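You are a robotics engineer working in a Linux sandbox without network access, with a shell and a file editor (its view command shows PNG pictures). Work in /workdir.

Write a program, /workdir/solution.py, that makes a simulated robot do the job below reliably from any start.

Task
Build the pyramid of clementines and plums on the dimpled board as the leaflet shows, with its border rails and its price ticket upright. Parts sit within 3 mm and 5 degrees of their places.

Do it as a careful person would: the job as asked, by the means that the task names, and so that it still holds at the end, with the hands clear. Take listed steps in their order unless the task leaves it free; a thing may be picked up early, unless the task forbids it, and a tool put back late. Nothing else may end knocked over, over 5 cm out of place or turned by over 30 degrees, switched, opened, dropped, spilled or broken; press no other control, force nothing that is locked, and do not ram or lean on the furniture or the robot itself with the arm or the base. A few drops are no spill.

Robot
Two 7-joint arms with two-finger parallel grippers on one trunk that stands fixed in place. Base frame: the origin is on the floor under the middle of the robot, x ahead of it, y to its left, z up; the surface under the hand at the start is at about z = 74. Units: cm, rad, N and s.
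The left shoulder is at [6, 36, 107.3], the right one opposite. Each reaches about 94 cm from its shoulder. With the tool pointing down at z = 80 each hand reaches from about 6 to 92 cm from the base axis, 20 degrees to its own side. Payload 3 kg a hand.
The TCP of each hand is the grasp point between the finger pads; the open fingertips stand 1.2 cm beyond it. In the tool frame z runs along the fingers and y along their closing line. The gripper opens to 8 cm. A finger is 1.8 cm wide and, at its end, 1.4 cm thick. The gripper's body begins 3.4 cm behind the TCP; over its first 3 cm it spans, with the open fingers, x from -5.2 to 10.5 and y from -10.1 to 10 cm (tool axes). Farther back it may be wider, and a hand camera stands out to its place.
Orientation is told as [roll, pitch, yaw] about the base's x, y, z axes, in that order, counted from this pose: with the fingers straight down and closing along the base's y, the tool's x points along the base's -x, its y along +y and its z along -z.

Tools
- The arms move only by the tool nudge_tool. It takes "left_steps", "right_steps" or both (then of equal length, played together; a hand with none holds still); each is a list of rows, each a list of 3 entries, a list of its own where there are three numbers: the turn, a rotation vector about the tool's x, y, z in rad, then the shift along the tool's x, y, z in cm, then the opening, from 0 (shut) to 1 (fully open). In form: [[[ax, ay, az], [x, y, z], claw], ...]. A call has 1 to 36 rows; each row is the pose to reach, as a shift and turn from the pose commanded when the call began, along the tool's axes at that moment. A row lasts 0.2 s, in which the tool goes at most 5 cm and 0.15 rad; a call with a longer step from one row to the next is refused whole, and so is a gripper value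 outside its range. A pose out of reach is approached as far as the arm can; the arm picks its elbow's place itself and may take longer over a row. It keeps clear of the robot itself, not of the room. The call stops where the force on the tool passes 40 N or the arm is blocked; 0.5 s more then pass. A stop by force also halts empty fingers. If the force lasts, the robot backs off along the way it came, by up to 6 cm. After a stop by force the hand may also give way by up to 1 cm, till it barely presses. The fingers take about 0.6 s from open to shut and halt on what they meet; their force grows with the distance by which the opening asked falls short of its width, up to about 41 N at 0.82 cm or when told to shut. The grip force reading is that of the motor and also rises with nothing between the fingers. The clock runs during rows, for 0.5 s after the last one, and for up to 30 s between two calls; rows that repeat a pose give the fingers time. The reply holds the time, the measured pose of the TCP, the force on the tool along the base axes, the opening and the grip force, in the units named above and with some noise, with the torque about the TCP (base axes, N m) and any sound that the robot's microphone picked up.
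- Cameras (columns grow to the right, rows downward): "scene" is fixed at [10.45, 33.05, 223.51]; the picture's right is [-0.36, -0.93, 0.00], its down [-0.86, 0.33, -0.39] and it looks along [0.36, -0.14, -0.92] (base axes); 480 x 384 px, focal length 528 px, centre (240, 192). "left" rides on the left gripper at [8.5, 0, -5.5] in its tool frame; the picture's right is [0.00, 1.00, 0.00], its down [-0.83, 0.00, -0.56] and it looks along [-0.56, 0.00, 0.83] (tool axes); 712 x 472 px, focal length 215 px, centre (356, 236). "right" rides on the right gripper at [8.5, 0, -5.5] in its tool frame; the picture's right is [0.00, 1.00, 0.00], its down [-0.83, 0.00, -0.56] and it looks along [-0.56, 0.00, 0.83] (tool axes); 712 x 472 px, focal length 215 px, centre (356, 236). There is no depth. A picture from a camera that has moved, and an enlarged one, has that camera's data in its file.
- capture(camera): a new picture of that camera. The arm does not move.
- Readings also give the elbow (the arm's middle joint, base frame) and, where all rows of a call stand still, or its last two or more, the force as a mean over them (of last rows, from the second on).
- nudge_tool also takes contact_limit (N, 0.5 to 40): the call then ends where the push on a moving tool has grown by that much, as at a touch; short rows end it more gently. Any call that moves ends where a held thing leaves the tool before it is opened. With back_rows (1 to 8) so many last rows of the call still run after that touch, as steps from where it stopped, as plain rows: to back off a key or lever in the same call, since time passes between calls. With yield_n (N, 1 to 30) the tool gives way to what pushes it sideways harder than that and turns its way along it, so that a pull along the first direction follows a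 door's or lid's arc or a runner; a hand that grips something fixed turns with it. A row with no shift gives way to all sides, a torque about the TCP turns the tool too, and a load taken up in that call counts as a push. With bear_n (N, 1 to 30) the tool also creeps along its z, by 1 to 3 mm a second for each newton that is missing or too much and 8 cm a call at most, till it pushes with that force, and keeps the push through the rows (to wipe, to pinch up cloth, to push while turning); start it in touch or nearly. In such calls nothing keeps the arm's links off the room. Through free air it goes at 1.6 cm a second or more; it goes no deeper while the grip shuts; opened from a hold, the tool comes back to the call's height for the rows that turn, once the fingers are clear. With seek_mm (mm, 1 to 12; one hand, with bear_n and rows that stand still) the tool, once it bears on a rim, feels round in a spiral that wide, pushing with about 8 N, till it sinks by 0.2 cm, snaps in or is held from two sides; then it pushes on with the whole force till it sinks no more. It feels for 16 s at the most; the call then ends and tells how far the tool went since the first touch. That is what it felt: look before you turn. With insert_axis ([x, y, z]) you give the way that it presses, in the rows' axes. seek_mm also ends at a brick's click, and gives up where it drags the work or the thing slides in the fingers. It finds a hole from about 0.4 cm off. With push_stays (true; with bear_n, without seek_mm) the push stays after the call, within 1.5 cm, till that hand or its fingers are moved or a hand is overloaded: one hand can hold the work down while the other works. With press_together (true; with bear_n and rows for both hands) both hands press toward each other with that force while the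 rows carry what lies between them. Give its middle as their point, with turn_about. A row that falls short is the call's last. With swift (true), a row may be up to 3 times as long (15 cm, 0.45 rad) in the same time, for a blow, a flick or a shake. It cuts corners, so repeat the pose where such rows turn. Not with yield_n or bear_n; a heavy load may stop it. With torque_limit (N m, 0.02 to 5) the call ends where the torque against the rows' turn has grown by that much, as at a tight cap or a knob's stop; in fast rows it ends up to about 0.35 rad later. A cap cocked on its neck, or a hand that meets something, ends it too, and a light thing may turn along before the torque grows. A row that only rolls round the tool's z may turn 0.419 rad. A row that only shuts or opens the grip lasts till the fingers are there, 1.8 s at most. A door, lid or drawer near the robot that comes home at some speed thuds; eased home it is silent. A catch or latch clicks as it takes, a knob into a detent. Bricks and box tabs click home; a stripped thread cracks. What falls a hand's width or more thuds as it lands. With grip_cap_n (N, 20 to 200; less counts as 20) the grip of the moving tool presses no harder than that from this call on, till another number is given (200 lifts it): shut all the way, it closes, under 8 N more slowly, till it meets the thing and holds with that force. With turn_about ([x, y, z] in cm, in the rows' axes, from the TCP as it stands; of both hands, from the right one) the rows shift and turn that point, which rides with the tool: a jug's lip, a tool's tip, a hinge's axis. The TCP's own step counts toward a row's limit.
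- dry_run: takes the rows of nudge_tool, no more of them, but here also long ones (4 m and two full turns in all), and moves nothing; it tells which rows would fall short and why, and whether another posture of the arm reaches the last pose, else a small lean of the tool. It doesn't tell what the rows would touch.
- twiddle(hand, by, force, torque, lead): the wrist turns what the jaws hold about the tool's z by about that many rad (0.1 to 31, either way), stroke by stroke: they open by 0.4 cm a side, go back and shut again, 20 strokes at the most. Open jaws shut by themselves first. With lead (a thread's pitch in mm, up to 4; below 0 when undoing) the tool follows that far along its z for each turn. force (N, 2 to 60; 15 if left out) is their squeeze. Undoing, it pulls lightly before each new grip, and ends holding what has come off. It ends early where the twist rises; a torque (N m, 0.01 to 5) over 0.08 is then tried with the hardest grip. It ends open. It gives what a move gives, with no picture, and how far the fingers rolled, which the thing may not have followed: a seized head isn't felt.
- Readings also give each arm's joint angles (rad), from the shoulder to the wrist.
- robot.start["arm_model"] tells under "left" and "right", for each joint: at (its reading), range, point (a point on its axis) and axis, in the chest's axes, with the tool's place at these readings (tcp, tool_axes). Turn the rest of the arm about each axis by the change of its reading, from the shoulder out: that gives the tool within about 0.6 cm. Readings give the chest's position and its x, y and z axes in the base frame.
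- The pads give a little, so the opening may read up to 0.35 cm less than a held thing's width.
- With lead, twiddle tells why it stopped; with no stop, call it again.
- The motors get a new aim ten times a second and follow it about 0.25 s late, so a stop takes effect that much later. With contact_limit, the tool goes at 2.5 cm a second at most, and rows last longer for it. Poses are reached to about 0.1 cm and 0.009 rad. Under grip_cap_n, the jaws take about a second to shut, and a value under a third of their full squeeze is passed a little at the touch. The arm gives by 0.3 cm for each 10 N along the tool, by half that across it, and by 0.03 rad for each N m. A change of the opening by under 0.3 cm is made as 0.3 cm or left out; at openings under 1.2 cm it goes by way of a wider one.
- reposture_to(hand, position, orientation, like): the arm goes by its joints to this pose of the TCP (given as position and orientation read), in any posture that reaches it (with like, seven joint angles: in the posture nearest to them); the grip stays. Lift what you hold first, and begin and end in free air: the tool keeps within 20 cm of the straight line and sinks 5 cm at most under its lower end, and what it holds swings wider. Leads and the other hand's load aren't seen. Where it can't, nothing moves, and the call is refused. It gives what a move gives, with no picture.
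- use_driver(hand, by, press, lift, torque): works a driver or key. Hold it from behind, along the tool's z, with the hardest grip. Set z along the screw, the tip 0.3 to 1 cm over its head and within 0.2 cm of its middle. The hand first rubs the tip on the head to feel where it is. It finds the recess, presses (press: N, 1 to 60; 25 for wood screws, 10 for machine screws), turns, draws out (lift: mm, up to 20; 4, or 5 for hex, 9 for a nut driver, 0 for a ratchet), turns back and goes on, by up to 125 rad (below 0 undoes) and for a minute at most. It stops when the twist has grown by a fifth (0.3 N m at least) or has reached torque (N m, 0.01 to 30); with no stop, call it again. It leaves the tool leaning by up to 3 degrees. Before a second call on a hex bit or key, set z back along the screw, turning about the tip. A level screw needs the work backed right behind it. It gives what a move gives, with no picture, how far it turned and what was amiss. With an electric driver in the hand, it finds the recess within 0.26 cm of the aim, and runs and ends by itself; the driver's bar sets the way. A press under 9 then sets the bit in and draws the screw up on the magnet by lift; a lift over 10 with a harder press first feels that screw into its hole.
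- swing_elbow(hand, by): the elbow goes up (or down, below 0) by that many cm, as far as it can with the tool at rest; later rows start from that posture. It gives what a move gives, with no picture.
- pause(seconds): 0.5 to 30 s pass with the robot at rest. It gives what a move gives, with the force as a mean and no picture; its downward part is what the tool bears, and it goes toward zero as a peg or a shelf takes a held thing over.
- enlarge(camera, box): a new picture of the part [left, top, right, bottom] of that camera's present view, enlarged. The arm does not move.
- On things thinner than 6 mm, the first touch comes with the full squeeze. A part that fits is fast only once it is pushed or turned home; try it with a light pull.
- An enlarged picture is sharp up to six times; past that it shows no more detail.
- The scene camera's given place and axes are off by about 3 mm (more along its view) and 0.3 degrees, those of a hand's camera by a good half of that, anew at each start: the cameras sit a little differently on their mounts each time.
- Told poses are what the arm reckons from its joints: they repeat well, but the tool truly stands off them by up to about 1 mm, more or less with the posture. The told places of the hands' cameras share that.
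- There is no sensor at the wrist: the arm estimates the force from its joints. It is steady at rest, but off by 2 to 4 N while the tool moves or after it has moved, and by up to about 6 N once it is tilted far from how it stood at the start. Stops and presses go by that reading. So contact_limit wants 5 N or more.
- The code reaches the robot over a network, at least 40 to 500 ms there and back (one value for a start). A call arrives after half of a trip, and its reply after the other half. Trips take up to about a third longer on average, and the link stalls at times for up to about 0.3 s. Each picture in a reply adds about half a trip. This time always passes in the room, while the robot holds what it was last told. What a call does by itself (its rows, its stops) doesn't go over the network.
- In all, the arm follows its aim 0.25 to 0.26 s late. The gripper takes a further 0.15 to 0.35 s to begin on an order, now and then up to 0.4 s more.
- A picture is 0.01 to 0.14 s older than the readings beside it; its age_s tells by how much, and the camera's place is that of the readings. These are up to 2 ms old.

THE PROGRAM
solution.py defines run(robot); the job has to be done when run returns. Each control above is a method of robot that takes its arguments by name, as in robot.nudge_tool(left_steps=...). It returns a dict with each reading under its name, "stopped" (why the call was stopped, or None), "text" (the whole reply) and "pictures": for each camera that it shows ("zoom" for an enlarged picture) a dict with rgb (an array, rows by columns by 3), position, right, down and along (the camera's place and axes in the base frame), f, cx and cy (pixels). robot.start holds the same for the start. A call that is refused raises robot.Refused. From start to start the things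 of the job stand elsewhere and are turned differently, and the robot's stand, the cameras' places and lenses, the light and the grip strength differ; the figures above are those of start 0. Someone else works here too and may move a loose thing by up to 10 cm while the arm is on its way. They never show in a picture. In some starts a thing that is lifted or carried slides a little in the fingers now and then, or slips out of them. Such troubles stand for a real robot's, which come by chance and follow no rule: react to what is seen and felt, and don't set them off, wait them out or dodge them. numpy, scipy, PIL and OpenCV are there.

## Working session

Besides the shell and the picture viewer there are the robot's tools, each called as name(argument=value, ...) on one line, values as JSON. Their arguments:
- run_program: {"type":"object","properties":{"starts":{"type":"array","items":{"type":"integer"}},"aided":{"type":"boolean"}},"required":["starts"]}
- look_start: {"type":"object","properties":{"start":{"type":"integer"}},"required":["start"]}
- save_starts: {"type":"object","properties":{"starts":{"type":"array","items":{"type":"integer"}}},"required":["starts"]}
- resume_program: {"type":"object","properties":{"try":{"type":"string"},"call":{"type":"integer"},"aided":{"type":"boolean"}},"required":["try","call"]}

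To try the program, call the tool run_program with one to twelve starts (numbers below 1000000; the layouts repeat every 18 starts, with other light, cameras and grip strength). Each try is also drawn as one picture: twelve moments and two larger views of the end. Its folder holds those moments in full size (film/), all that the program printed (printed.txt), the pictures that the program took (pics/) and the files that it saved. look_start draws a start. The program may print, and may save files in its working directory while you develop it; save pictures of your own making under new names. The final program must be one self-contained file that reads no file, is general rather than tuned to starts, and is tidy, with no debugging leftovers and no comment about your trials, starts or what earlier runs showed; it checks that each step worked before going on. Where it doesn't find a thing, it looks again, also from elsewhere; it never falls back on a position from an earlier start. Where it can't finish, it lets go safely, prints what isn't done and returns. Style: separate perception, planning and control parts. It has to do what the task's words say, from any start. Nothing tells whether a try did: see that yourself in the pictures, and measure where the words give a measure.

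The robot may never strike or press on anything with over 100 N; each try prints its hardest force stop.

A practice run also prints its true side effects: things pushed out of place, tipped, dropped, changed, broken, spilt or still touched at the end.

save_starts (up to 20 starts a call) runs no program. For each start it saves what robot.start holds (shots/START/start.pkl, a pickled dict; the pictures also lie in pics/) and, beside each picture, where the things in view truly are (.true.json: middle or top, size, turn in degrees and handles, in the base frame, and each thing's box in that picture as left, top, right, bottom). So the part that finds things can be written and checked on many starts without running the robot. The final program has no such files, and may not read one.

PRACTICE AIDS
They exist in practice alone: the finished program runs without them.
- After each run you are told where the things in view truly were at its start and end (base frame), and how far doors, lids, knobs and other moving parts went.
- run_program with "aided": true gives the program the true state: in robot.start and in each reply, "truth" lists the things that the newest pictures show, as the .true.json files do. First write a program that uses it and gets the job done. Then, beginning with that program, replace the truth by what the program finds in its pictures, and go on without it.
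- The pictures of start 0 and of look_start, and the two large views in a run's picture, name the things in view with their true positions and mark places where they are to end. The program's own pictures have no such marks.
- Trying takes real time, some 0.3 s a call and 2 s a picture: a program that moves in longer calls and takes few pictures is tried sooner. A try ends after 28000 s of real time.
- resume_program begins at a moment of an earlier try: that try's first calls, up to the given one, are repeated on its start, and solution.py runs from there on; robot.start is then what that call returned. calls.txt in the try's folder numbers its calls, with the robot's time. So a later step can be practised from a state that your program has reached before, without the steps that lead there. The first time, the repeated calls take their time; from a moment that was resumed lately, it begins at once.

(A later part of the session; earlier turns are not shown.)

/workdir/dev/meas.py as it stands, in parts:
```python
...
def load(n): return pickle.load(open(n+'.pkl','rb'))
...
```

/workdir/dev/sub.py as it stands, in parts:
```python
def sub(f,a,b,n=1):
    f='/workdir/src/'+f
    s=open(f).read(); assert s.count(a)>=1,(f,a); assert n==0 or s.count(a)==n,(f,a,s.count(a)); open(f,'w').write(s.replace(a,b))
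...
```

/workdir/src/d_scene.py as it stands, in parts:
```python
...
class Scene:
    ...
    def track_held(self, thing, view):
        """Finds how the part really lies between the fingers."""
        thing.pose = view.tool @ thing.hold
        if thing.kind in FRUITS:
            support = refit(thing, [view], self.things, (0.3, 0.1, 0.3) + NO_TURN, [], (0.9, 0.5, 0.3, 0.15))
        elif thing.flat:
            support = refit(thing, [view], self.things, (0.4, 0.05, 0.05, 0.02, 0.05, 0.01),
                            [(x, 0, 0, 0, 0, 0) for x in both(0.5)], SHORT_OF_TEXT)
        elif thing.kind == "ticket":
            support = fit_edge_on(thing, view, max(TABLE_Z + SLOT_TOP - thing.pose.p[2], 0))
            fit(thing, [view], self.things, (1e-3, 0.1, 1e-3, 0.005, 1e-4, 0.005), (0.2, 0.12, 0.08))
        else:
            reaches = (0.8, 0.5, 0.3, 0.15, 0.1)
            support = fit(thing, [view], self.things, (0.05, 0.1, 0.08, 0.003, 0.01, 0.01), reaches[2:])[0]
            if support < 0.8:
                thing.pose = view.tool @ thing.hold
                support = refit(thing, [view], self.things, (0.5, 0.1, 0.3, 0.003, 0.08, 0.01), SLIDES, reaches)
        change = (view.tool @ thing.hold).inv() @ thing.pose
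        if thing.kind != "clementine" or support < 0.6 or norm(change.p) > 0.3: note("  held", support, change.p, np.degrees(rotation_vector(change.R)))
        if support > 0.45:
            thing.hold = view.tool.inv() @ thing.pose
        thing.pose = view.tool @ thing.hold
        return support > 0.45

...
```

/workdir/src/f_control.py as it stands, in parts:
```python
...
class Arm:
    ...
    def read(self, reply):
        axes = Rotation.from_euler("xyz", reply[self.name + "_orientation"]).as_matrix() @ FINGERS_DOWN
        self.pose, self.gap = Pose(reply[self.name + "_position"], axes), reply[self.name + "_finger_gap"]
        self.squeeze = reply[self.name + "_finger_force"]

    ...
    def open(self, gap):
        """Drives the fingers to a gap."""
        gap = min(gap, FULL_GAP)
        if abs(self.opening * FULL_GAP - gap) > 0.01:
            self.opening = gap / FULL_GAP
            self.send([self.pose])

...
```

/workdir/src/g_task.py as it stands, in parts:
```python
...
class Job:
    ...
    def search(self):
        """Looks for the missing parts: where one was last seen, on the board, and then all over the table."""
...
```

```bash
cd /workdir && sed -n 300,540p src/g_task.py
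```

```text
        return distance < 0.6 and angle < np.radians(3)

    def let_go(self, arm, gap):
        arm.load.pose, arm.load.hold, arm.load = arm.pose @ arm.load.hold, None, None
        arm.open(gap)

    def steady(self, arm, ticket):
        """The ticket may tip over within the play of its slot.  Almost shut about its top, the fingers bring it upright
        and keep it so while they rise.  Returns the view from above it."""
        stance, gap = arm.stance, arm.gap
        for _ in range(3):
            arm.creep(stance)
            arm.open(2 * ticket.width)
            arm.creep(drawn_back(stance, 2.2))
            arm.open(gap)
            arm.move([drawn_back(stance, APPROACH)])
            view = arm.look()
            self.scene.track_board(view)
            seen = self.scene.seen_at(ticket.place, [view], ticket)[0]
            note("  lean", np.degrees(seen.pose.tilt))
            if seen.pose.tilt < np.radians(3):
                break
        return view

    def put(self, arm, place):
        """Puts the held part in its place, and looks whether it stays there.  It may still be held if that fails."""
        scene, thing, first_hold = self.scene, arm.load, arm.load.hold
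        for aside in AIMS[:2] if thing.kind in FRUITS else AIMS:
            move = self.line_up(arm, place.pose @ Pose((*aside, 0)))
            if not move or any(aside) and (first_hold.inv() @ thing.hold).tilt > 0.3:
                return False
            if self.lower(arm, move, place):
                break
            if not arm.load:
                return False
            arm.move([moved(arm.stance, Z * (move.gate[2] - arm.pose.p[2]))])
            if not self.still_holds(arm):
                return False
        else:
            return False
        self.let_go(arm, move.gap)
        scene.seat(thing, place)
        if thing.kind == "ticket":
            view = self.steady(arm, thing)
        else:
            arm.move([drawn_back(arm.stance, APPROACH)])
            view = arm.look()
            scene.track_board(view)
        if not scene.sits(place, [view], thing):
            scene.forget(thing)
        return thing in scene.things

    def set_down(self, arm, poses):
        """Puts the held part down at the first of the poses that can be reached; failing that, right below the hand."""
        thing = arm.load
        for pose in poses:
            move = plan_put(self.scene.space(), arm.side, thing, thing.hold, pose, preference(arm.stance))
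            if move and self.travel(arm, move.gate):
                goal = move.stance
                break
            if not self.still_holds(arm):
                return
        else:
            goal = moved(arm.stance, Z * (TABLE_Z + FINGER_TIP - arm.pose.p[2]))
        arm.creep(goal)
        if self.still_holds(arm):
            self.let_go(arm, thing.width + 1.0)
            arm.move([drawn_back(arm.stance, APPROACH)])

    def free_spots(self, thing):
        """Poses for a part at the spots that rails were taken from and that are still free, the roomiest first."""
        def room(spot):
            return min(Thing(thing.kind, spot, thing.roll).gap_to(other) for other in self.scene.things if other is not thing)

        spots = [Pose(spot.p + Z * FRUIT_R * (thing.kind in FRUITS), spot.R) for spot in self.vacated]
        return sorted((spot for spot in spots if room(spot) > 0.7), key=room, reverse=True)

    # ---- building ------------------------------------------------------------------------------------

    def make_room(self):
        """The hand is too wide to work close to the leaflet, so the board is drawn a little away from it by its
        nearest rail.  A part that it would hem in is moved first.  Tells whether anything had to be done."""
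        scene = self.scene
        pull = plan_pull(scene.table, scene.leaflet, scene.board, scene.empty(PLACES), LONGEST_PULL - self.pulled)
        handles = [rail for rail in scene.placed() if rail.kind in RAILS and (rail.pose.p - scene.board.pose.p) @ unit(pull) > 7]
        if not handles:
            return False
        note("pull", pull)
        after = Thing("board", scene.board.pose.shifted(pull))

        def hemmed_in(thing):
            return thing.gap_to(after) < min(0.6 if thing.kind in FRUITS else 2.2, thing.gap_to(scene.board) - 0.3)

        for thing in filter(hemmed_in, scene.loose()):
            spots = [spot for spot in self.free_spots(thing) if not hemmed_in(Thing(thing.kind, spot, thing.roll))]
            if spots:
                choice = self.choose([thing], spots[0])
                if choice and self.take(choice[1], thing, spots[0], choice[2]):
                    self.set_down(choice[1], spots)
                return True
        self.draw_board(handles[0], pull)
        return True

    def draw_board(self, rail, pull):
        scene = self.scene
        choice = self.choose([rail], rail.pose)
        if not choice:
            return
        _, arm, move = choice
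        move = self.seize(arm, rail, move, lambda _: plan_take(scene.space(rail), arm.side, rail, rail.pose, self.bias(arm)))
        if move:
            shift = (self.drag(arm, move, moved(arm.stance, pull)).out(rail.pose.p) - rail.pose.p) * [1, 1, 0]
            self.pulled += norm(shift)
            scene.move_board(scene.board.pose.shifted(shift))
        if not scene.track_board(arm.look()):
            self.search_board()

    def swivel(self, ticket, holder):
        """Gets the ticket's holder a little way off the wall.  Tells whether there was a way to try that."""
        def plan(arm):
            return plan_swivel(self.scene.space(ticket, holder), arm.side, ticket, holder, self.bias(arm))

        arm = self.arms[int(ticket.pose.p[1] < 0)]
        move = plan(arm)
        if not move:
            return False
        move = self.seize(arm, ticket, move, lambda _: plan(arm))
        if move:
            self.swivelled = True
            self.drag(arm, move, move.end)
            end = arm.pose @ move.hold
            yaw = ticket.pose.yaw + wrap(end.yaw - ticket.pose.yaw, np.pi)
            carry(ticket, [holder], Pose.level(*end.p[:2], ticket.pose.p[2], yaw))
            self.finds(arm, ticket)
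        return True

    def slide(self, ticket):
        """Draws a flat ticket to where it can be pinched.  Tells whether there was a way to try that."""
        scene, arm = self.scene, self.arms[int(ticket.pose.p[1] < 0)]
        view = self.view_of(ticket.pose.p + 3 * X, 18)
        on_tray = functools.partial(tray_share, view, things=scene.things)
        move = plan_slide(scene.space(ticket), arm.side, ticket, on_tray, self.bias(arm))
        if not move or not self.enter(arm, move):
            return False
        note(" slide", move.stance, move.end - move.stance)
        arm.creep(moved(move.stance, -Z * 2 * SKIM))
        arm.wipe((move.end - move.stance)[:3])
        arm.move([moved(arm.stance, Z * APPROACH)])
        scene.forget(ticket)
        scene.last_seen, self.failed = arm.pose.p, []
        return True

    def free_ticket(self, ticket, choice):
        """Moves a ticket that is hard to take where it is.  Tells whether that was tried."""
        hard = not choice or choice[2].cost > 6
        if ticket.flat:
            return (hard or ticket.pose.tilt > 0.1 or len(self.failed) > 1) and self.slide(ticket)
        return hard and not self.swivelled and any(self.swivel(ticket, holder) for holder in self.scene.holders_of(ticket))

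    def next_place(self):
        """The nearest empty place of the first step that is not complete."""
        for step in STEPS:
            if self.scene.empty(step):
                return min(self.scene.empty(step), key=lambda place: self.scene.board.pose.out(place.pose.p)[0])
        return None

    def fill(self, place):
        """Brings a part to a place.  One that has come to lie on the board is taken before any other.
        Parts that seem out of the hands' reach are looked for anew."""
        scene, target = self.scene, self.scene.board.pose @ place.pose
        things = scene.loose(place.kind)
        if not things:
            raise Unable("no %s was found" % place.kind)
        choice = self.choose([thing for thing in things if scene.on_board(thing)], target) or self.choose(things, target)
        if place.kind == "ticket" and self.free_ticket(things[0], choice):
            return False
        if not choice:
            for thing in things:
                scene.forget(thing)
            return False
        thing, arm, move = choice
        if not self.take(arm, thing, target, move):
            return False
        origin, arm = thing.pose, self.stand_up(arm)
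        if arm.load and not thing.roll and self.put(arm, place):
            return True
        if arm.load:
            self.failed.append(move.stance)
            self.set_down(arm, [origin] + self.free_spots(thing))
            self.inspect()
        return False

    def build(self):
        scene = self.scene
        for _ in range(MOST_ROUNDS):
            checkpoint(self)
            place = self.next_place()
            if scene.missing() > self.given_up_on or place and not scene.loose(place.kind):
                self.search()
                place = self.next_place()
            if not place:
                self.inspect()
                if not self.next_place():
                    return
            elif self.setbacks < 5 and self.make_room() or not self.fill(place):
                self.setbacks += 1
                if self.setbacks > MOST_SETBACKS:
                    raise Unable("the %s could not be put in its place" % place.kind)
            else:
                self.setbacks, self.failed = 0, []
        raise Unable("parts keep leaving their places")

    def finish(self):
        """Lets go of anything that is still held, and takes the hands away."""
        for arm in self.arms:
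            if arm.load:
                self.set_down(arm, self.free_spots(arm.load))
            if self.scene.leaflet and self.park(arm):
                arm.open(FULL_GAP)


def run(robot):
    job = Job(robot)
    try:
        if not restore(job):
            job.survey()
        job.build()
        print("The pyramid is built.")
    except (Unable, robot.Refused) as reason:
        left = ", ".join(place.kind for place in job.scene.empty(PLACES))
        print("Not finished: %s.  Still to be placed: %s." % (reason, left))
    finally:
        job.finish()
```

```bash
cd /workdir && ls runs | tail -30; ls runs/041_start321 ; sed -n 250,275p runs/041_start321/calls.txt | cut -c1-260
```

```text
040_start308
040_start309
040_start310
040_start311
041_start312
041_start313
041_start314
041_start315
041_start316
041_start317
041_start318
041_start319
041_start320
041_start321
041_start322
041_start323
042_start321
043_start321
044_start321
045_start321
046_start321
047_start321
048_start321
048_start324
048_start325
048_start326
048_start327
048_start328
048_start329
048_start330
calls.txt
film
film.png
pics
printed.txt
solution.py
250 501.8 s nudge_tool
251 505.2 s nudge_tool
252 506.4 s nudge_tool
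253 507.8 s nudge_tool
254 508.0 s capture
255 514.2 s nudge_tool
256 520.4 s nudge_tool
257 521.6 s nudge_tool
258 522.6 s nudge_tool
259 522.8 s capture
260 526.5 s nudge_tool
261 528.0 s nudge_tool
262 530.1 s pause
263 531.7 s pause
264 533.1 s nudge_tool
265 534.5 s nudge_tool
266 536.7 s nudge_tool
267 536.8 s capture
268 538.0 s nudge_tool
269 538.1 s capture
270 540.7 s nudge_tool
271 540.8 s capture
272 544.0 s nudge_tool
273 545.4 s nudge_tool
274 545.5 s capture
275 549.2 s nudge_tool
```

```bash
cd /workdir && for r in 042 043 044 045 046 047; do echo "== $r"; ls runs/${r}_start321; cat runs/${r}_start321/printed.txt | cut -c1-220 | head -40; done
```

```text
== 042
calls.txt
film
film.png
printed.txt
solution.py
t: 528.0
left_position: [36.12, 41.92, 108.2]
left_orientation: [0.002, 0.0, -0.003]
left_contact_force: [2.1, 0.5, 1.0]
left_mean force: [2.11, 0.56, 1.01]
left_moment: [0.27, 0.3, -0.04]
left_finger_gap: 5.69
left_finger_force: 0.1
left_joint angles: [0.363, -0.901, -0.48, 2.726, -0.391, 1.278, 0.166]
left_elbow: [-11.51, 46.72, 132.72]
right_position: [59.77, -9.64, 77.62]
right_orientation: [-0.003, 0.005, 0.787]
right_contact_force: [0.7, 0.9, -0.8]
right_mean force: [0.72, 0.86, -0.62]
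right_moment: [-0.26, 0.14, 0.07]
right_finger_gap: 3.88
right_finger_force: 19.7
right_joint angles: [0.333, 0.637, 0.119, 2.002, -0.152, 0.515, -0.227]
right_elbow: [29.7, -26.8, 127.89]
right joints a
{'right_position': [59.77, -9.64, 77.63], 'right_orientation': [-0.003, 0.004, 0.787], 'right_contact_force': [0.8, 0.8, -0.5], 'right_mean force': [0.79, 0.8, -0.53], 'right_moment': [-0.27, 0.15, 0.07], 'right_finger_g
{'right_position': [59.77, -9.64, 77.62], 'right_orientation': [-0.003, 0.005, 0.787], 'right_contact_force': [0.8, 0.8, -0.5], 'right_mean force': [0.79, 0.79, -0.5], 'right_moment': [-0.25, 0.16, 0.06], 'right_finger_g
{'right_position': [59.77, -9.64, 77.63], 'right_orientation': [-0.003, 0.005, 0.787], 'right_contact_force': [0.8, 0.8, -0.5], 'right_mean force': [0.78, 0.78, -0.49], 'right_moment': [-0.26, 0.15, 0.07], 'right_finger_
== 043
calls.txt
film
film.png
printed.txt
solution.py
start 526.5 [59.76, -9.62, 77.67] [0.7, 0.7, -0.5] 7.22 0.1 None
5.6 527.5 [59.76, -9.62, 77.68] [0.8, 0.8, -0.5] 5.63 0.1 None
5.2 528.7 [59.76, -9.62, 77.67] [0.8, 0.8, -0.5] 5.23 0.0 None
4.85 530.0 [59.75, -9.62, 77.67] [0.7, 0.9, -0.6] 4.86 2.3 None
    531.1 [59.76, -9.62, 77.67] [0.7, 0.9, -0.6] 4.86 1.9 None
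4.5 532.3 [59.75, -9.62, 77.65] [0.2, 1.1, 0.5] 4.21 27.8 None
    533.5 [59.75, -9.62, 77.65] [0.7, 0.8, -0.5] 4.5 0.1 None
5.2 534.7 [59.75, -9.62, 77.65] [0.8, 0.7, -0.5] 5.2 0.1 None
4.75 535.7 [59.75, -9.62, 77.65] [0.7, 0.7, -0.5] 4.8 0.0 None
    536.8 [59.75, -9.62, 77.65] [0.8, 0.8, -0.5] 4.8 0.1 None
4.4 538.1 [59.75, -9.62, 77.65] [0.8, 0.7, -0.5] 4.4 0.3 None
    539.2 [59.75, -9.62, 77.65] [0.8, 0.7, -0.4] 4.4 0.2 None
5.2 540.4 [59.75, -9.62, 77.65] [0.7, 0.7, -0.4] 5.2 0.0 None
4.6 541.5 [59.75, -9.62, 77.65] [0.7, 0.8, -0.5] 4.6 0.1 None
    542.6 [59.75, -9.62, 77.65] [0.8, 0.7, -0.5] 4.6 0.1 None
4.3 543.9 [59.75, -9.62, 77.63] [0.8, 0.9, -0.9] 4.19 4.2 None
    545.0 [59.75, -9.62, 77.63] [0.7, 1.0, -1.1] 4.19 4.8 None
5.2 546.2 [59.75, -9.62, 77.63] [0.8, 0.8, -0.5] 5.18 0.1 None
== 044
calls.txt
film
film.png
pics
printed.txt
solution.py
Traceback (most recent call last):
  File "solution.py", line 7, in run
    go(5.3); go(gap, 3)
             ~~^^^^^^^^
  File "solution.py", line 5, in go
    if n: print(gap, f(r), *[f(robot.capture(camera="right")) for _ in range(n)], f(robot.pause(seconds=1)), r["stopped"] or "")
                             ~^^^^^^^^^^^^^^^^^^^^^^^^^^^^^^^
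  File "solution.py", line 2, in f
    def f(r): return "%.2f/%.1f" % (r["right_finger_gap"], r["right_finger_force"])
                                    ~^^^^^^^^^^^^^^^^^^^^
KeyError: 'right_finger_gap'
== 045
calls.txt
film
film.png
printed.txt
solution.py
4.75 4.79/2.8 4.79/3.6 4.79/3.2 4.79/3.1 4.79/3.4 
4.68 4.12/17.4 4.69/0.1 4.69/0.0 4.69/0.0 4.69/0.0 stopped in row 1 (right hand): the held thing left the tool; the commanded pose is now the measured one
4.6 4.58/0.1 4.58/0.1 4.58/0.1 4.58/0.1 4.58/0.0 
4.53 4.51/0.2 4.51/0.6 4.51/0.5 4.51/0.4 4.51/0.5 
4.45 4.44/1.7 4.44/1.6 4.44/1.0 4.44/1.3 4.44/1.5 
4.4 4.31/5.0 4.31/4.7 4.31/4.9 4.31/4.8 4.31/4.4 
turned
4.75 4.73/0.1 4.72/0.2 4.72/0.4 4.73/0.1 4.73/0.9 
4.6 4.51/5.0 4.51/4.4 4.51/4.9 4.51/4.8 4.51/4.5 
4.4 3.95/22.0 4.38/0.2 4.38/0.3 4.38/0.3 4.38/0.2 stopped in row 1 (right hand): the held thing left the tool; the commanded pose is now the measured one
== 046
calls.txt
film
film.png
printed.txt
solution.py
[59.41, -16.38, 77.64] [0.002, 0.002, 0.522]
4.85 4.78/4.5 4.76/5.1 4.76/4.7 4.76/4.6 
4.75 4.74/5.2 4.74/5.0 4.74/4.8 4.74/5.2  the held thing left the tool;
4.68 4.75/4.5 4.75/4.5 4.75/5.2 4.75/5.1 
4.6 4.70/6.5 4.70/6.5 4.70/6.6 4.70/6.1 
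4.53 4.67/7.5 4.67/7.4 4.67/7.4 4.67/7.3 
4.45 4.61/8.7 4.57/10.7 4.57/11.0 4.57/11.1 
4.4 4.58/11.4 4.57/11.2 4.57/11.4 4.57/11.2 
4.85 4.73/3.9 4.73/4.2 4.73/4.3 4.73/4.3 
4.75 4.80/3.0 4.80/2.7 4.80/3.0 4.80/2.8 
4.3 4.48/13.2 4.48/13.6 4.48/12.9 4.48/13.1 
4.2 4.39/12.7 4.39/12.7 4.39/12.5 4.39/12.8 
4.85 4.90/0.2 4.90/0.0 4.90/0.0 4.90/0.0 
4.75 4.80/1.3 4.80/0.9 4.80/0.2 4.80/0.4 
== 047
calls.txt
film
film.png
printed.txt
solution.py
4.8 (0, 0, 0) 4.73/4.5 4.73/5.3  [59.75, -9.61, 77.66]
4.8 (0, 0, -7) 4.73/4.8 4.73/4.8  [59.83, -9.67, 84.61]
4.8 (9.6, -9.6, 0) 4.73/5.1 4.73/4.8  [59.76, -23.25, 84.59]
4.8 (0, 0, 7) 4.73/4.5 4.73/4.3  [59.81, -23.11, 77.88]
4.68 (0, 0, 0) 4.75/4.6 4.75/4.8 4.75/4.3  [59.82, -23.1, 77.85]
4.55 (0, 0, 0) 4.58/15.0 4.58/0.0 4.58/0.1  [59.83, -23.09, 77.8]
4.4 (0, 0, 0) 4.40/0.9 4.40/0.7 4.42/0.6  [59.82, -23.11, 77.87]
```

```bash
cd /workdir && for r in 042 043 044 045 046 047; do echo "== $r"; tail -32 runs/${r}_start321/solution.py | cut -c1-200; done 2>&1 | head -230
```

```text
== 042
def run(robot):
    s = robot.start
    print(s["text"][:700])
    for k in range(3):
        r = robot.pause(seconds=0.8)
        print({k: r[k] for k in r if k.startswith("right") and "joint" not in k and "elbow" not in k})
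== 043
def run(robot):
    def say(tag, r):
        print(tag, r["t"], r["right_position"], r["right_contact_force"], r["right_finger_gap"], r["right_finger_force"], r.get("stopped"))
    say("start", robot.start)
    for gap in (5.6, 5.2, 4.85, 4.5, 5.2, 4.75, 4.4, 5.2, 4.6, 4.3, 5.2):
        r = robot.nudge_tool(right_steps=[[[0, 0, 0], [0, 0, 0], gap / 8]])
        say(gap, r)
        if gap < 5: say("   ", robot.pause(seconds=0.5))
== 044
def run(robot):
    def f(r): return "%.2f/%.1f" % (r["right_finger_gap"], r["right_finger_force"])
    def go(gap, n=0, turn=0, shift=(0, 0, 0)):
        r = robot.nudge_tool(right_steps=[[[0, 0, turn], list(shift), gap / 8]])
        if n: print(gap, f(r), *[f(robot.capture(camera="right")) for _ in range(n)], f(robot.pause(seconds=1)), r["stopped"] or "")
    for gap in (4.75, 4.68, 4.6, 4.53, 4.45, 4.4):
        go(5.3); go(gap, 3)
    go(6.5); go(6.5, turn=0.4); go(6.5, turn=0.4); print("turned")
    for gap in (4.75, 4.6, 4.4):
        go(5.3); go(gap, 3)
== 045
def run(robot):
    def f(r): return "%.2f/%.1f" % (r["right_finger_gap"], r["right_finger_force"])
    def go(gap, n=0, turn=0, shift=(0, 0, 0)):
        r = robot.nudge_tool(right_steps=[[[0, 0, turn], list(shift), gap / 8]])
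        if n: print(gap, f(r), *[f(robot.pause(seconds=0.5)) for _ in range(n)], f(robot.pause(seconds=1)), r["stopped"] or "")
    for gap in (4.75, 4.68, 4.6, 4.53, 4.45, 4.4):
        go(5.3); go(gap, 3)
    go(6.5); go(6.5, turn=0.4); go(6.5, turn=0.4); print("turned")
    for gap in (4.75, 4.6, 4.4):
        go(5.3); go(gap, 3)
== 046
def run(robot):
    def f(r): return "%.2f/%.1f" % (r["right_finger_gap"], r["right_finger_force"])
    def go(gap, n=0, turn=0, shift=(0, 0, 0)):
        r = robot.nudge_tool(right_steps=[[[0, 0, turn], list(shift), gap / 8]])
        if n: print(gap, f(r), *[f(robot.pause(seconds=0.5)) for _ in range(n)], (r["stopped"] or "")[30:60])
    print(robot.start["right_position"], robot.start["right_orientation"])
    for gap in (4.85, 4.75, 4.68, 4.6, 4.53, 4.45, 4.4, 4.85, 4.75, 4.3, 4.2, 4.85, 4.75):
        go(5.3); go(gap, 3)
    go(6)
== 047
def run(robot):
    def f(r): return "%.2f/%.1f" % (r["right_finger_gap"], r["right_finger_force"])
    def go(gap, n=0, shift=(0, 0, 0), rows=1):
        r = robot.nudge_tool(right_steps=[[[0, 0, 0], [s * (k + 1) / rows for s in shift], gap / 8] for k in range(rows)])
        if n: print(gap, shift, f(r), *[f(robot.pause(seconds=0.5)) for _ in range(n)], (r["stopped"] or "")[30:60], r["right_position"])
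    go(5.3); go(4.8, 1)
    go(4.8, 1, (0, 0, -7), 8)
    go(4.8, 1, (9.6, -9.6, 0), 10)
    go(4.8, 1, (0, 0, 7), 10)
    for gap in (4.68, 4.55, 4.4):
        go(5.3); go(gap, 2)
    go(6)
```

```bash
cd /workdir && cat > dev/grips.py <<'E'
import glob,re,sys,collections
import numpy as np
D=collections.defaultdict(list)
for f in sorted(glob.glob('/workdir/runs/0[23]*/log.txt')):
    kind=None
    for l in open(f):
        m=re.search(r'seize (\w+)',l)
        if m: kind=m.group(1)
        m=re.search(r'gripped ([\d.]+) ([\d.]+) ',l)
        if m and kind in('plum','clementine'): D[kind].append((float(m.group(1)),float(m.group(2)),f.split('/')[-2]))
for k,v in D.items():
    a=np.array([x[:2] for x in v]); print(k,len(a)); print(' gap',np.percentile(a[:,0],[0,1,5,25,50,75,95,99,100])); print(' F',np.percentile(a[:,1],[0,1,5,25,50,75,95,99,100]))
    print(sorted(v,key=lambda x:-x[1])[:8]); print(sorted(v,key=lambda x:x[0])[:8])
E
python3 dev/grips.py; grep -n "FRUIT_R\|plum" src/a_model.py | head -20
```

```text
clementine 351
 gap [4.57  4.59  4.605 4.64  4.67  4.7   4.74  4.76  4.79 ]
 F [ 7.6   8.75  9.75 11.65 13.6  15.2  17.9  19.2  20.4 ]
[(4.64, 20.4, '024_start26'), (4.6, 20.2, '034_start48'), (4.67, 19.6, '034_start49'), (4.64, 19.5, '024_start26'), (4.64, 18.9, '024_start26'), (4.6, 18.8, '028_start44'), (4.69, 18.8, '034_start55'), (4.65, 18.6, '028_start44')]
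[(4.57, 16.8, '034_start47'), (4.58, 16.5, '028_start44'), (4.58, 16.7, '034_start48'), (4.59, 17.3, '024_start25'), (4.59, 14.1, '034_start57'), (4.59, 18.4, '034_start57'), (4.59, 12.1, '034_start57'), (4.59, 15.1, '034_start57')]
plum 146
 gap [4.48   4.51   4.5525 4.6    4.62   4.64   4.69   4.7055 4.73  ]
 F [ 6.4    6.58   7.825  9.325 10.8   12.6   14.4   16.58  20.1  ]
[(4.56, 20.1, '034_start48'), (4.54, 17.3, '036_start49'), (4.58, 15.7, '024_start25'), (4.62, 15.6, '034_start49'), (4.58, 15.1, '024_start26'), (4.63, 15.0, '036_start49'), (4.67, 14.6, '028_start30'), (4.62, 14.4, '028_start30')]
[(4.48, 14.1, '026_start38'), (4.51, 13.8, '028_start42'), (4.51, 6.4, '034_start55'), (4.53, 7.2, '024_start19'), (4.54, 14.0, '028_start42'), (4.54, 6.8, '034_start55'), (4.54, 17.3, '036_start49'), (4.55, 10.8, '024_start25')]
1:"""Builds the fruit pyramid of the leaflet: green rails, white rails, nine clementines, four plums,
148:FRUIT_R = 2.47
166:FRUITS = ("clementine", "plum")
169:         "clementine": 2 * FRUIT_R, "plum": 2 * FRUIT_R}
194:    "clementine": [Ball((0, 0, 0), FRUIT_R)],
195:    "plum": [Ball((0, 0, 0), FRUIT_R)],
259:    first = BOARD_TOP + np.sqrt(FRUIT_R ** 2 - DIMPLE_R ** 2)
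260:    rise = np.sqrt((2 * FRUIT_R) ** 2 - DIMPLE_PITCH ** 2 / 2)
266:            [Place("plum", Pose((x, y, first + rise))) for x, y in pockets],
```

```bash
cd /workdir && ls shots | head -30; ls shots/$(ls shots | head -1); python3 - <<'E'
import json,glob
f=sorted(glob.glob('/workdir/shots/*/pics/*scene*.true.json'))[0]
d=json.load(open(f))
d=d if isinstance(d,list) else d.get('things',d)
for t in d: print(t)
E
```

```text
0
1
10
11
12
13
14
15
16
17
2
200
201
202
203
204
205
206
207
208
209
210
211
212
213
214
215
216
217
218
pics
start.pkl
{'name': 'dimpled display board', 'centre': [62.3, 8.2, 76.7], 'size': [22.4, 25.0, 5.5], 'yaw': -93.0, 'tilt': 0, 'foot_top_z': [74.0, 79.5], 'box': [206, 162, 303, 251]}
{'name': 'green border rail', 'centre': [51.6, -25.6, 75.4], 'size': [21.2, 2.0, 2.8], 'yaw': -84.0, 'tilt': 0, 'foot_top_z': [74.0, 76.8], 'box': [338, 186, 401, 222]}
{'name': 'green border rail', 'centre': [57.9, -22.1, 75.4], 'size': [21.2, 2.0, 2.8], 'yaw': -88.0, 'tilt': 0, 'foot_top_z': [74.0, 76.8], 'box': [318, 175, 383, 205]}
{'name': 'white border rail', 'centre': [62.3, -21.3, 75.4], 'size': [21.2, 2.0, 2.8], 'yaw': -89.0, 'tilt': 0, 'foot_top_z': [74.0, 76.8], 'box': [310, 163, 372, 191]}
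{'name': 'white border rail', 'centre': [66.4, -21.7, 75.4], 'size': [21.2, 2.0, 2.8], 'yaw': -90.0, 'tilt': 0, 'foot_top_z': [74.0, 76.8], 'box': [306, 151, 367, 179]}
{'name': 'clementine', 'centre': [57.0, 46.3, 77.1], 'size': [5.0, 5.0, 5.0], 'yaw': -161.0, 'tilt': 1, 'foot_top_z': [74.6, 79.7], 'box': [128, 258, 145, 275]}
{'name': 'clementine', 'centre': [57.0, 39.5, 77.1], 'size': [5.0, 5.0, 5.0], 'yaw': -160.0, 'tilt': 1, 'foot_top_z': [74.6, 79.7], 'box': [151, 251, 164, 267]}
{'name': 'clementine', 'centre': [48.3, 40.0, 76.4], 'size': [5.0, 5.0, 5.0], 'yaw': 46.0, 'tilt': 24, 'foot_top_z': [72.7, 80.2], 'box': [158, 279, 176, 297]}
{'name': 'clementine', 'centre': [48.5, 27.6, 76.4], 'size': [5.0, 5.0, 5.0], 'yaw': -134.0, 'tilt': 13, 'foot_top_z': [73.1, 79.7], 'box': [200, 268, 217, 281]}
{'name': 'clementine', 'centre': [63.7, 46.2, 77.1], 'size': [5.0, 5.0, 5.0], 'yaw': -71.0, 'tilt': 1, 'foot_top_z': [74.6, 79.7], 'box': [121, 236, 139, 254]}
{'name': 'clementine', 'centre': [48.9, 48.1, 76.4], 'size': [5.0, 5.0, 5.0], 'yaw': 1.0, 'tilt': 13, 'foot_top_z': [73.1, 79.7], 'box': [130, 286, 148, 305]}
{'name': 'clementine', 'centre': [63.7, 32.6, 77.1], 'size': [5.0, 5.0, 5.0], 'yaw': 57.0, 'tilt': 2, 'foot_top_z': [74.5, 79.7]}
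{'name': 'clementine', 'centre': [63.8, 25.8, 77.1], 'size': [5.0, 5.0, 5.0], 'yaw': -74.0, 'tilt': 1, 'foot_top_z': [74.5, 79.7]}
{'name': 'clementine', 'centre': [71.9, 56.8, 76.4], 'size': [5.0, 5.0, 5.0], 'yaw': -7.0, 'tilt': 13, 'foot_top_z': [73.1, 79.7], 'box': [79, 225, 97, 242]}
{'name': 'clementine', 'centre': [89.5, 33.2, 76.4], 'size': [5.0, 5.0, 5.0], 'yaw': 53.0, 'tilt': 13, 'foot_top_z': [73.1, 79.7], 'box': [140, 150, 156, 166]}
{'name': 'plum', 'centre': [85.9, -21.3, 76.4], 'size': [5.0, 5.0, 5.0], 'yaw': -134.0, 'tilt': 13, 'foot_top_z': [73.1, 79.7], 'box': [304, 106, 320, 122]}
```

```bash
cd /workdir && mkdir -p bak/src_light && cp src/* bak/src_light/ && cp bak/src_036/f_control.py src/f_control.py && python3 - <<'E'
exec(open('/workdir/dev/sub.py').read())
E
cat dev/sub.py; sed -i '/if arm.load and arm.load.kind == "plum": note("  carry"/d' src/g_task.py; sed -i 's/if thing.kind != "clementine" or support < 0.6/if thing.kind not in FRUITS or support < 0.6/' src/d_scene.py; python3 dev/final.py; md5sum solution.py bak/final_041.py; cp -r src bak/src_041
cat > solution.py <<'E'
def run(robot):
    def f(r): return "%.2f/%.1f" % (r["right_finger_gap"], r["right_finger_force"])
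    print(f(robot.start))
    r = robot.nudge_tool(right_steps=[[[0, 0, 0], [0, 0, 0], 4.15 / 8]])
    print(r["t"], f(r), r["stopped"], *[f(robot.pause(seconds=0.5)) for _ in range(5)])
E
```

```text
def sub(f,a,b,n=1):
    f='/workdir/src/'+f
    s=open(f).read(); assert s.count(a)>=1,(f,a); assert n==0 or s.count(a)==n,(f,a,s.count(a)); open(f,'w').write(s.replace(a,b))
def cut(f,a,b,new):
    f='/workdir/src/'+f
    s=open(f).read(); i=s.index(a); j=len(s) if b is None else s.index(b,i); open(f,'w').write(s[:i]+new+s[j:])
unused: ['run']
unused local probes {'step'}
2235 lines; over 130: []
e61b25625b0b78d8b6873f969c6bbb22  solution.py
e61b25625b0b78d8b6873f969c6bbb22  bak/final_041.py
```

resume_program(try="041_start321", call=260)

```text
start 321: the program ran to its end; ended at 534 s after 6 calls; force stops 0; side effects: py plum9 is still touched; picture: runs/049_start321/film.png
truly, at the start (base frame, cm): dimpled display board middle [47.4, 9.4, 76.7], turned 93.0 degrees; green border rail middle [34.9, -16.1, 75.4], turned 70.0 degrees; green border rail middle [42.0, -18.0, 75.4], turned -90.0 degrees; white border rail middle [46.8, -22.2, 75.4], turned -95.0 degrees; white border rail middle [52.4, -18.0, 75.4], turned -90.0 degrees; clementine middle [41.9, 64.5, 76.4], turned 130.0 degrees; clementine middle [33.6, 41.3, 76.4], turned -102.0 degrees; clementine middle [43.6, 35.6, 77.1], turned 95.0 degrees; clementine middle [43.5, 28.7, 77.1], turned 12.0 degrees; clementine middle [60.4, 58.1, 76.4], turned -119.0 degrees; clementine middle [50.3, 42.4, 77.1], turned 48.0 degrees; clementine middle [31.1, 52.9, 76.4], turned -168.0 degrees; clementine middle [73.0, 48.8, 76.4], turned 132.0 degrees; clementine middle [72.1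, 37.7, 76.4], turned 67.0 degrees; clementine middle [57.2, 42.4, 77.1], turned -90.0 degrees; plum middle [59.8, -9.6, 77.1], turned 142.0 degrees
truly, at the end (base frame, cm): dimpled display board middle [45.1, 9.3, 76.7], turned 93.0 degrees; green border rail middle [34.4, 8.8, 77.6], turned 93.0 degrees; green border rail middle [53.1, 9.8, 77.6], turned -87.0 degrees; white border rail middle [44.3, -0.1, 77.6], turned -177.0 degrees; white border rail middle [43.3, 18.6, 77.6], turned -177.0 degrees; clementine middle [49.6, 4.0, 78.3], turned 104.0 degrees; clementine middle [44.0, 3.6, 78.3], turned -62.0 degrees; clementine middle [43.5, 14.8, 78.3], turned 38.0 degrees; clementine middle [38.2, 9.0, 78.3], turned 46.0 degrees; clementine middle [49.1, 15.2, 78.3], turned -119.0 degrees; clementine middle [49.3, 9.5, 78.3], turned 20.0 degrees; clementine middle [38.5, 3.4, 78.3], turned 113.0 degrees; clementine middle [43.8, 9.3, 78.3], turned 106.0 degrees; clementine middle [72.1, 37.7, 76.4], turned 67.0 degrees; clementine middle [38.0, 14.5, 78.3], turned -59.0 degrees; plum middle [59.8, -9.6, 77.0], turned 142.0 degrees
7.22/0.1
528.3 4.28/15.0 None 4.30/13.0 4.30/12.9 4.30/13.6 4.30/13.5 4.30/12.7
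```

```bash
cd /workdir && ls runs | cut -c1-3 | uniq -c | tr '\n' ' '; echo; for d in runs/00* runs/01*; do n=$(wc -l < $d/solution.py); if [ $n -lt 150 ]; then echo "== $d ($n lines)"; head -c 1500 $d/printed.txt; fi; done | cut -c1-200 | head -220
```

```text
      1 002       1 003       1 004       1 005       1 006       1 007       9 008       1 009       1 010       2 011       1 012       1 013       1 014       6 015       1 016       1 017       1 018       2 019       1 020       1 021       1 022       1 023       8 024       1 025       8 026       1 027      10 028       1 029       1 030       1 031       1 032       1 033      12 034       1 035       1 036      12 040      12 041       1 042       1 043       1 044       1 045       1 046       1 047       8 048       1 049 
== runs/003_start0 (40 lines)
dict_keys(['stopped', 'text', 't', 'left_position', 'left_orientation', 'left_contact_force', 'left_moment', 'left_finger_gap', 'left_finger_force', 'left_joint angles', 'left_elbow', 'right_position'
[{'name': 'dimpled display board', 'centre': [62.3, 8.2, 76.7], 'size': [22.4, 25.0, 5.5], 'yaw': -93.0, 'tilt': 0, 'foot_top_z': [74.0, 79.5]}, {'name': 'green border rail', 'centre': [51.6, -25.6, 7
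t: 1.6
left_position: [48.99, 30.45, 108.91]
left_orientation: [0.0, 0.0, -0.001]
left_contact_force: [0.7, 0.4, -0.1]
left_moment: [-0.03, 0.1, 0.04]
left_finger_gap: 8.0
left_finger_force: 0.0
left_joint angles: [0.096, -0.36, 0.03, 2.403, 0.01, 1.098, 0.117]
left_elbow: [2.6, 36.1, 139.8]
right_position: [49.94, -34.99, 107.99]
right_orientation: [0.002, -0.002, 0.002]
right_contact_force: [0.3, 0.2, -1.1]
right_moment: [0.02, 0.18, -0.01]
right_finger_gap: 8.0
right_finger_force: 0.1
right_joint angles: [0.098, -0.335, -0.072, 2.405, -0.023, 1.068, 0.04]
right_elbow: [3.49, -36.8, 139.9]
right joints allow a turn about the tool's z of: [2.094, -4.538]
chest position: [-0.01, 0.02, 107.31]
chest axes: [[1.0, -0.0001, -0.0001], [0.0001, 1.0, -0.0002], [0.0001, 0.0002, 1.0]] []
t: 3.5
left_position: [51.9, 8.0, 104.02]
left_orientation: [-0.002, -0.501, 0.001]
left_contact_force: [-1.4, 0.6, 0.5]
left_moment: [0.04, -0.03, -0.24]
left_finger_gap: 8.0
left_finger_force: 0.1
left_joint angles: [0.054, -0.155, 0.51, 2.45, -0.457, 0.438, 0.955]
left_elbow: [7.97, 31.9, 139.6]
right_position: [49.96, -35.06, 107.99]
right_orientation: [0.0, 0.0, 0.0]
right_contact_force: [0.4, -0.1, -1.3]
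right_moment: [0.11, 0.16, -0.09]
right_finger_gap: 8.0
right_finger_force: 0.1
right_joint angles: [0.096, -0.332, -0.07, 2.403, -0.026, 1.07, 0.042]
right_elbow: [3.49, -36.8, 139.9]
left joints allow a turn about the tool's z of: [4.712, -2.269]
chest position: [-0.03, -0.0, 107.31]
chest axe== runs/005_start0 (60 lines)
right to [ 55. -15. 108.] at [55.01, -15.01, 107.97] [0.0, 0.0, 0.0] F [1.0, -0.3, -1.1] gap 8.0 0.1 None []
left to [ 50.  25. 105.] at [50.06, 24.93, 105.04] [-0.002, -0.4, -1.576] F [-1.5, -0.6, -1.7] gap 8.0 0.1 None []
right to [ 50. -12. 108.] at [49.94, -12.06, 108.01] [-0.004, 0.0, 1.572] F [2.0, -0.2, -1.9] gap 8.0 0.2 None []
right to [ 50. -12. 108.] at [49.96, -12.06, 108.02] [-0.002, 0.0, 1.569] F [2.0, -0.2, -2.1] gap 1.98 0.0 None []
right to [ 50. -12. 108.] at [49.96, -12.06, 108.02] [-0.002, 0.0, 1.569] F [2.1, -0.2, -2.0] gap 1.98 0.1 None []
right to [ 50. -12. 108.] at [49.98, -12.02, 108.02] [-0.004, -0.002, -0.002] F [1.3, -0.6, -1.3] gap 1.98 0.1 None []
right to [ 50. -35. 108.] at [49.94, -35.09, 107.98] [0.0, -0.002, 0.004] F [2.3, 0.4, -1.2] gap 0.0 31.7 None []
left to [ 55.  25. 105.] at [55.01, 24.98, 105.04] [-0.002, 0.0, 0.0] F [0.4, 0.9, 0.0] gap 0.0 31.2 None []
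left to [70.  8. 88.] at [69.96, 8.02, 88.03] [0.003, -0.698, 0.0] F [-0.7, 1.7, 0.6] gap 0.0 31.8 None []
left to [86.  8. 88.] at [84.13, 7.87, 88.22] [0.003, -0.702, -0.002] F [-2.5, 1.5, 3.3] gap 0.0 31.4 stopped in row 30 (left hand): the force on the tool changed by as much as was asked; the commande
left to [70.  8. 88.] at [70.06, 8.05, 87.87] [0.003,== runs/006_start17 (55 lines)
right to [ 45. -15. 108.] at [44.98, -14.98, 107.94] [-0.002, -0.003, 0.002] F [2.0, -1.3, 1.7] gap 8.0 0.0 None []
left to [ 45.  30. 112.] at [45.06, 29.99, 112.07] [0.0, -0.604, -1.576] F [0.0, 0.7, 0.7] gap 8.0 0.1 None []
right to [ 45. -12. 100.] at [45.03, -12.03, 100.06] [0.002, 0.001, 1.574] F [0.8, -0.1, 0.3] gap 8.0 0.0 None []
right to [ 45. -12. 100.] at [45.01, -12.04, 100.02] [0.0, -0.002, -0.003] F [0.5, 0.2, -0.3] gap 8.0 0.0 None []
right to [ 50. -35. 108.] at [49.96, -35.05, 108.02] [0.005, -0.003, -0.003] F [0.1, 0.0, -0.3] gap 0.0 20.9 None []
left to [ 55.  40. 105.] at [55.01, 40.01, 105.06] [-0.002, 0.0, 0.005] F [-1.4, -0.4, 0.6] gap 0.0 22.9 None []
left to [ 68.  45. 100.] at [67.6, 44.88, 100.23] [-0.007, -0.379, -0.768] F [-2.1, 1.4, 1.2] gap 0.97 1.4 stopped in row 7 (left hand): the force on the tool passed its limit at 108 N (the readings a
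left to [ 72.  45. 100.] at [67.44, 45.08, 100.07] [0.0, -0.389, -0.796] F [-6.9, -2.3, 1.6] gap 0.0 0.1 stopped in row 2 (left hand): the force on the tool passed its limit at 51 N (the readings are 
right to [ 62. -32.  95.] at [62.07, -31.98, 95.02] [-0.002, -0.502, 0.904] F [-2.4, -2.1, 2.1] gap 8.0 0.0 None []
left to [ 55.  25. 105.] at [55.0, 25.03, 105.05] [0.002, 0.0, 0.004] F [-0.1, -0.5, 0.9] gap 0.0 20.8 None []
left to [67.76 10.   91.  ] at [67.83, 10.12, 90.99] [0.002, -0.498, -0.003] F [-0.7, 0.5, 0.3] gap 0.0 20.9 None []
left to [71.76 10.   88.  ] at [71.78, 10.16, 88.02] [0.0, -0.498, -0.002] F [-0.1, 0.3, 1.0] gap 0.0 20.0 None []
left to [72.26 10.   88.  ] at [72.25, 9.96, 87.97] [-0.002, -0.501, 0.0] F [-1.0, 1.9, -0.8] gap 0.0 20.6 None []
   pen -0.5 [-1.0, 1.9, -0.7]
left to [72.76 10.   88.  ] at [72.72, 9.99, 88.01] [-0.002, -0.501, 0.0] F [-0.7, 1.3, -0.3] gap 0.0 20.2 None []
   pen 0.0 [-0.7, 1.2, -0.5]
left to [73.26 10.   88.  ] at [73.21, 9.94, 87.99] [-0.002, -0.501, 0.0] F [-3.0, 1.2, 0.9] gap 0.0 21.1 None []
   pen 0.5 [-2.8, 1.2, 0.6]
left to [73.76 10.   88.  ] at [73.69, 9.99, 88.06] [-0.002, -0.501, 0.0] F [-3.2, 2.2, 1.1] gap 0.0 20.5 None []
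   pen 1.0 [-3.0, 2.2, 1.1]
left to [74.26 10.   88.  ] at [74.17, 9.92, 88.38] [-0.002, -0.504, 0.0] F [-5.5, 2.6, 5.5] gap 0.0 20.5 None []
   pen 1.5 [-5.3, 2.8, 5.1]
left to [74.76 10.   88.  ] at [74.67, 9.93, 88.69] [-0.004, -0.51, 0.0] F [-7.4, 3.5, 10.7] gap 0.0 20.5 None []
   pen 2.0 [-7.5, 3.6, 10.5]
left to [75.26 10.   88.  ] at [74.91, 9.87, 88.96] [-0.005, -0.512, 0.001] F [-1.8, 0.8, 2.9] gap 0.97 0.0 stopped in row 2 (left hand): the force on the tool passed its limit at 40 == runs/008_start
== runs/008_start1 (62 lines)
== runs/008_start2 (62 lines)
== runs/008_start3 (62 lines)
== runs/008_start4 (62 lines)
== runs/008_start5 (62 lines)
== runs/008_start6 (62 lines)
== runs/008_start7 (62 lines)
== runs/008_start8 (62 lines)bash: runs/002_start1/solution.py: No such file or directory
bash: [: -lt: unary operator expected
bash: runs/010_start0/solution.py: No such file or directory
bash: [: -lt: unary operator expected
```

```bash
cd /workdir && cat dev/hooks.py dev/build.py; ls runs/048_start321 | head; for r in 026 028 034; do grep -h "^TOUCH_FORCE\|PINCH =" runs/${r}_*/solution.py | head -1; done
```

```text
# ---- development hooks ----
import pickle as _pk, os as _os
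np.set_printoptions(precision=2, suppress=True, linewidth=250)
_S = {"t": 0.0, "n": 0}
RESTORE = None
def note(*a):
    print("[%d %.0f]" % (_S["n"], _S["t"]), *[round(float(x), 2) if isinstance(x, (float, np.floating)) else x for x in a])
def show(m):
    return "%s yaw %d lean %s gap %.1f hold %s cost %.2f" % (m.stance[:3], np.degrees(m.stance[3]), np.degrees(m.stance[4:]).round(), m.gap, m.hold.p, m.cost)
def trace(arm, reply, goal):
    _S["t"] = reply["t"]
    extra = [l for l in reply["text"].split("\n") if any(w in l for w in ("reach", "ound", "heard"))]
    if reply["stopped"] or extra:
        note("   !", arm.name, (reply["stopped"] or "").replace("the force on the tool ", "").split("hand): ")[-1][:60], [e[:160] for e in extra], "off", arm.pose.p - goal.p, "F", reply[arm.name+"_contact_force"], "gap", arm.gap)
_M = {1: [], -1: []}
def mounts(arm, view):
    m = CAMERA_MOUNT.inv() @ arm.pose.inv() @ view.told
    _M[arm.side].append([*(arm.pose.inv() @ view.told).p, *np.degrees(rotation_vector(m.R))])
def checkpoint(job):
    T = job.scene.things
    d = dict(table=(job.scene.table.pose.p, job.scene.table.pose.R), cams=[(a.camera.offset, a.camera.balance) for a in job.arms],
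             things=[(t.kind, t.pose.p, t.pose.R, PLACES.index(t.place) if t.place else None) for t in T], n=_S["n"], t=_S["t"],
             rolls=[t.roll for t in T], vac=[(v.p, v.R) for v in job.vacated], pulled=job.pulled, last=job.scene.last_seen)
    _pk.dump(d, open("state_%03d.pkl" % _S["n"], "wb"))
    note("== placed", len(job.scene.placed()), "setbacks", job.setbacks, "missing", job.scene.missing())
def restore(job):
    if not RESTORE:
        return False
    d = _pk.loads(RESTORE); s = job.scene
    _S["n"] = d["n"]
    s.table = Thing("table", Pose(*d["table"])); s.things = []
    for k, p, R, pl in d["things"]:
        t = Thing(k, Pose(p, R)); t.place = None if pl is None else PLACES[pl]; s.things.append(t)
    for t, r in zip(s.things, d.get("rolls", [])): t.roll = r
    s.leaflet = [t for t in s.things if t.kind == "leaflet"][0]; s.board = [t for t in s.things if t.kind == "board"][0]
    job.vacated = [Pose(*v) for v in d.get("vac", [])]; job.pulled = d.get("pulled", 0); s.last_seen = d.get("last")
    for a, (o, b) in zip(job.arms, d["cams"]):
        a.camera.offset, a.camera.balance = o, b
        a.opening = a.gap / 8
    return True
class _Counted:
    def __init__(s, r): s.r = r; s.start = r.start; s.Refused = r.Refused
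    def __getattr__(s, k):
        f = getattr(s.r, k)
        def g(**kw):
            _S["n"] += 1
            return f(**kw)
        return g
_run = run
def run(robot):
    import sys
    out = sys.stdout; sys.stdout = open("log.txt", "w", buffering=1)
    try:
        _run(_Counted(robot))
        for k in _M:
            if _M[k]: print("mount", np.median(_M[k], 0), np.std(_M[k], 0))
    finally:
        sys.stdout.close(); sys.stdout = out
        L = open("log.txt").read().split("\n")
        print("\n".join([l[:90] for l in L if any(w in l for w in ("lost", "no route"))][:3] + [l[:100] for l in L if l.startswith(("Not", "The"))]))

    print("SUMMARY", _S["n"], "calls", round(_S["t"]), "s")
_look, _init = Arm.look, Job.__init__
_J = []
def _job_init(self, robot):
    _init(self, robot); _J.append(self)
def _dump_look(arm):
    view = _look(arm); s = _J[-1].scene
    if s.board:
        d = dict(table=(s.table.pose.p, s.table.pose.R), cams=[(a.camera.offset, a.camera.balance) for a in _J[-1].arms], n=_S["n"], arm=arm.name, gap=arm.gap,
                 things=[(t.kind, t.pose.p, t.pose.R, PLACES.index(t.place) if t.place else None) for t in s.things],
                 rolls=[t.roll for t in s.things], last=s.last_seen, holds=[t.hold and (t.hold.p, t.hold.R) for t in s.things])
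        with open("looks.pkl", "ab") as f: _pk.dump(d, f)
    return view
Arm.look, Job.__init__ = _dump_look, _job_init
import glob,sys
src=''.join(open(f).read() for f in sorted(glob.glob('/workdir/src/*.py')))+open('/workdir/dev/hooks.py').read()
for a in sys.argv[1:]:
    src+= '\nRESTORE=%r\n'%open(a,'rb').read() if a.endswith('.pkl') else '\n'+open(a).read()
compile(src,'s','exec'); open('/workdir/solution.py','w').write(src)
calls.txt
film
film.png
log.txt
looks.pkl
pics
printed.txt
solution.py
state_024.pkl
state_040.pkl
TOUCH_FORCE, LEAST_SQUEEZE, FRUIT_PINCH = 8.0, 1.5, 0.54
TOUCH_FORCE, LEAST_SQUEEZE, FRUIT_PINCH = 8.0, 1.5, 0.54
TOUCH_FORCE, LEAST_SQUEEZE, PINCH = 8.0, 1.5, 0.54
```

```bash
cd /workdir && cat > dev/pinch.sh <<'X'
cat > /workdir/solution.py <<E
def run(robot):
    def f(r): return "%.2f/%.1f" % (r["right_finger_gap"], r["right_finger_force"])
    def go(*gaps): return robot.nudge_tool(right_steps=[[[0, 0, 0], [0, 0, 0], g / 8] for g in gaps])
    r = go($1)
    print(r["t"], f(r), r["stopped"], *[f(robot.pause(seconds=s)) for s in (0.5, 0.5, 1, 10, 10)])
    for g in (4.85, 4.7, 4.55, 4.4, 4.25, 4.1):
        go(5.4); r = go(g); print(g, f(r))
        if r["right_finger_force"] > 1.2: break
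    go(6)
E
X
sh dev/pinch.sh 4.0
```

```text
(no output)
```

resume_program(try="041_start321", call=260)

```text
start 321: the program ran to its end; ended at 564 s after 15 calls; force stops 0; side effects: py plum9 broken; picture: runs/050_start321/film.png
truly, at the start (base frame, cm): dimpled display board middle [47.4, 9.4, 76.7], turned 93.0 degrees; green border rail middle [34.9, -16.1, 75.4], turned 70.0 degrees; green border rail middle [42.0, -18.0, 75.4], turned -90.0 degrees; white border rail middle [46.8, -22.2, 75.4], turned -95.0 degrees; white border rail middle [52.4, -18.0, 75.4], turned -90.0 degrees; clementine middle [41.9, 64.5, 76.4], turned 130.0 degrees; clementine middle [33.6, 41.3, 76.4], turned -102.0 degrees; clementine middle [43.6, 35.6, 77.1], turned 95.0 degrees; clementine middle [43.5, 28.7, 77.1], turned 12.0 degrees; clementine middle [60.4, 58.1, 76.4], turned -119.0 degrees; clementine middle [50.3, 42.4, 77.1], turned 48.0 degrees; clementine middle [31.1, 52.9, 76.4], turned -168.0 degrees; clementine middle [73.0, 48.8, 76.4], turned 132.0 degrees; clementine middle [72.1, 37.7, 76.4], turned 67.0 degrees; clementine middle [57.2, 42.4, 77.1], turned -90.0 degrees; plum middle [59.8, -9.6, 77.1], turned 142.0 degrees
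truly, at the end (base frame, cm): dimpled display board middle [45.1, 9.3, 76.7], turned 93.0 degrees; green border rail middle [34.4, 8.8, 77.6], turned 93.0 degrees; green border rail middle [53.1, 9.8, 77.6], turned -87.0 degrees; white border rail middle [44.3, -0.1, 77.6], turned -177.0 degrees; white border rail middle [43.3, 18.6, 77.6], turned -177.0 degrees; clementine middle [49.6, 4.0, 78.3], turned 104.0 degrees; clementine middle [44.0, 3.6, 78.3], turned -62.0 degrees; clementine middle [43.5, 14.8, 78.3], turned 38.0 degrees; clementine middle [38.2, 9.0, 78.3], turned 46.0 degrees; clementine middle [49.1, 15.2, 78.3], turned -119.0 degrees; clementine middle [49.3, 9.5, 78.3], turned 20.0 degrees; clementine middle [38.5, 3.4, 78.3], turned 113.0 degrees; clementine middle [43.8, 9.3, 78.3], turned 106.0 degrees; clementine middle [72.1, 37.7, 76.4], turned 67.0 degrees; clementine middle [38.0, 14.5, 78.3], turned -59.0 degrees; plum middle [59.8, -9.6, 77.0], turned 140.0 degrees
528.8 4.16/9.2 None 4.12/11.1 4.12/10.7 4.12/10.9 4.12/11.2 4.12/10.8
4.85 4.82/0.0
4.7 4.72/0.0
4.55 4.52/0.0
4.4 4.27/4.3
```

```bash
cd /workdir && sh dev/pinch.sh 4.28
```

```text
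(no output)
```

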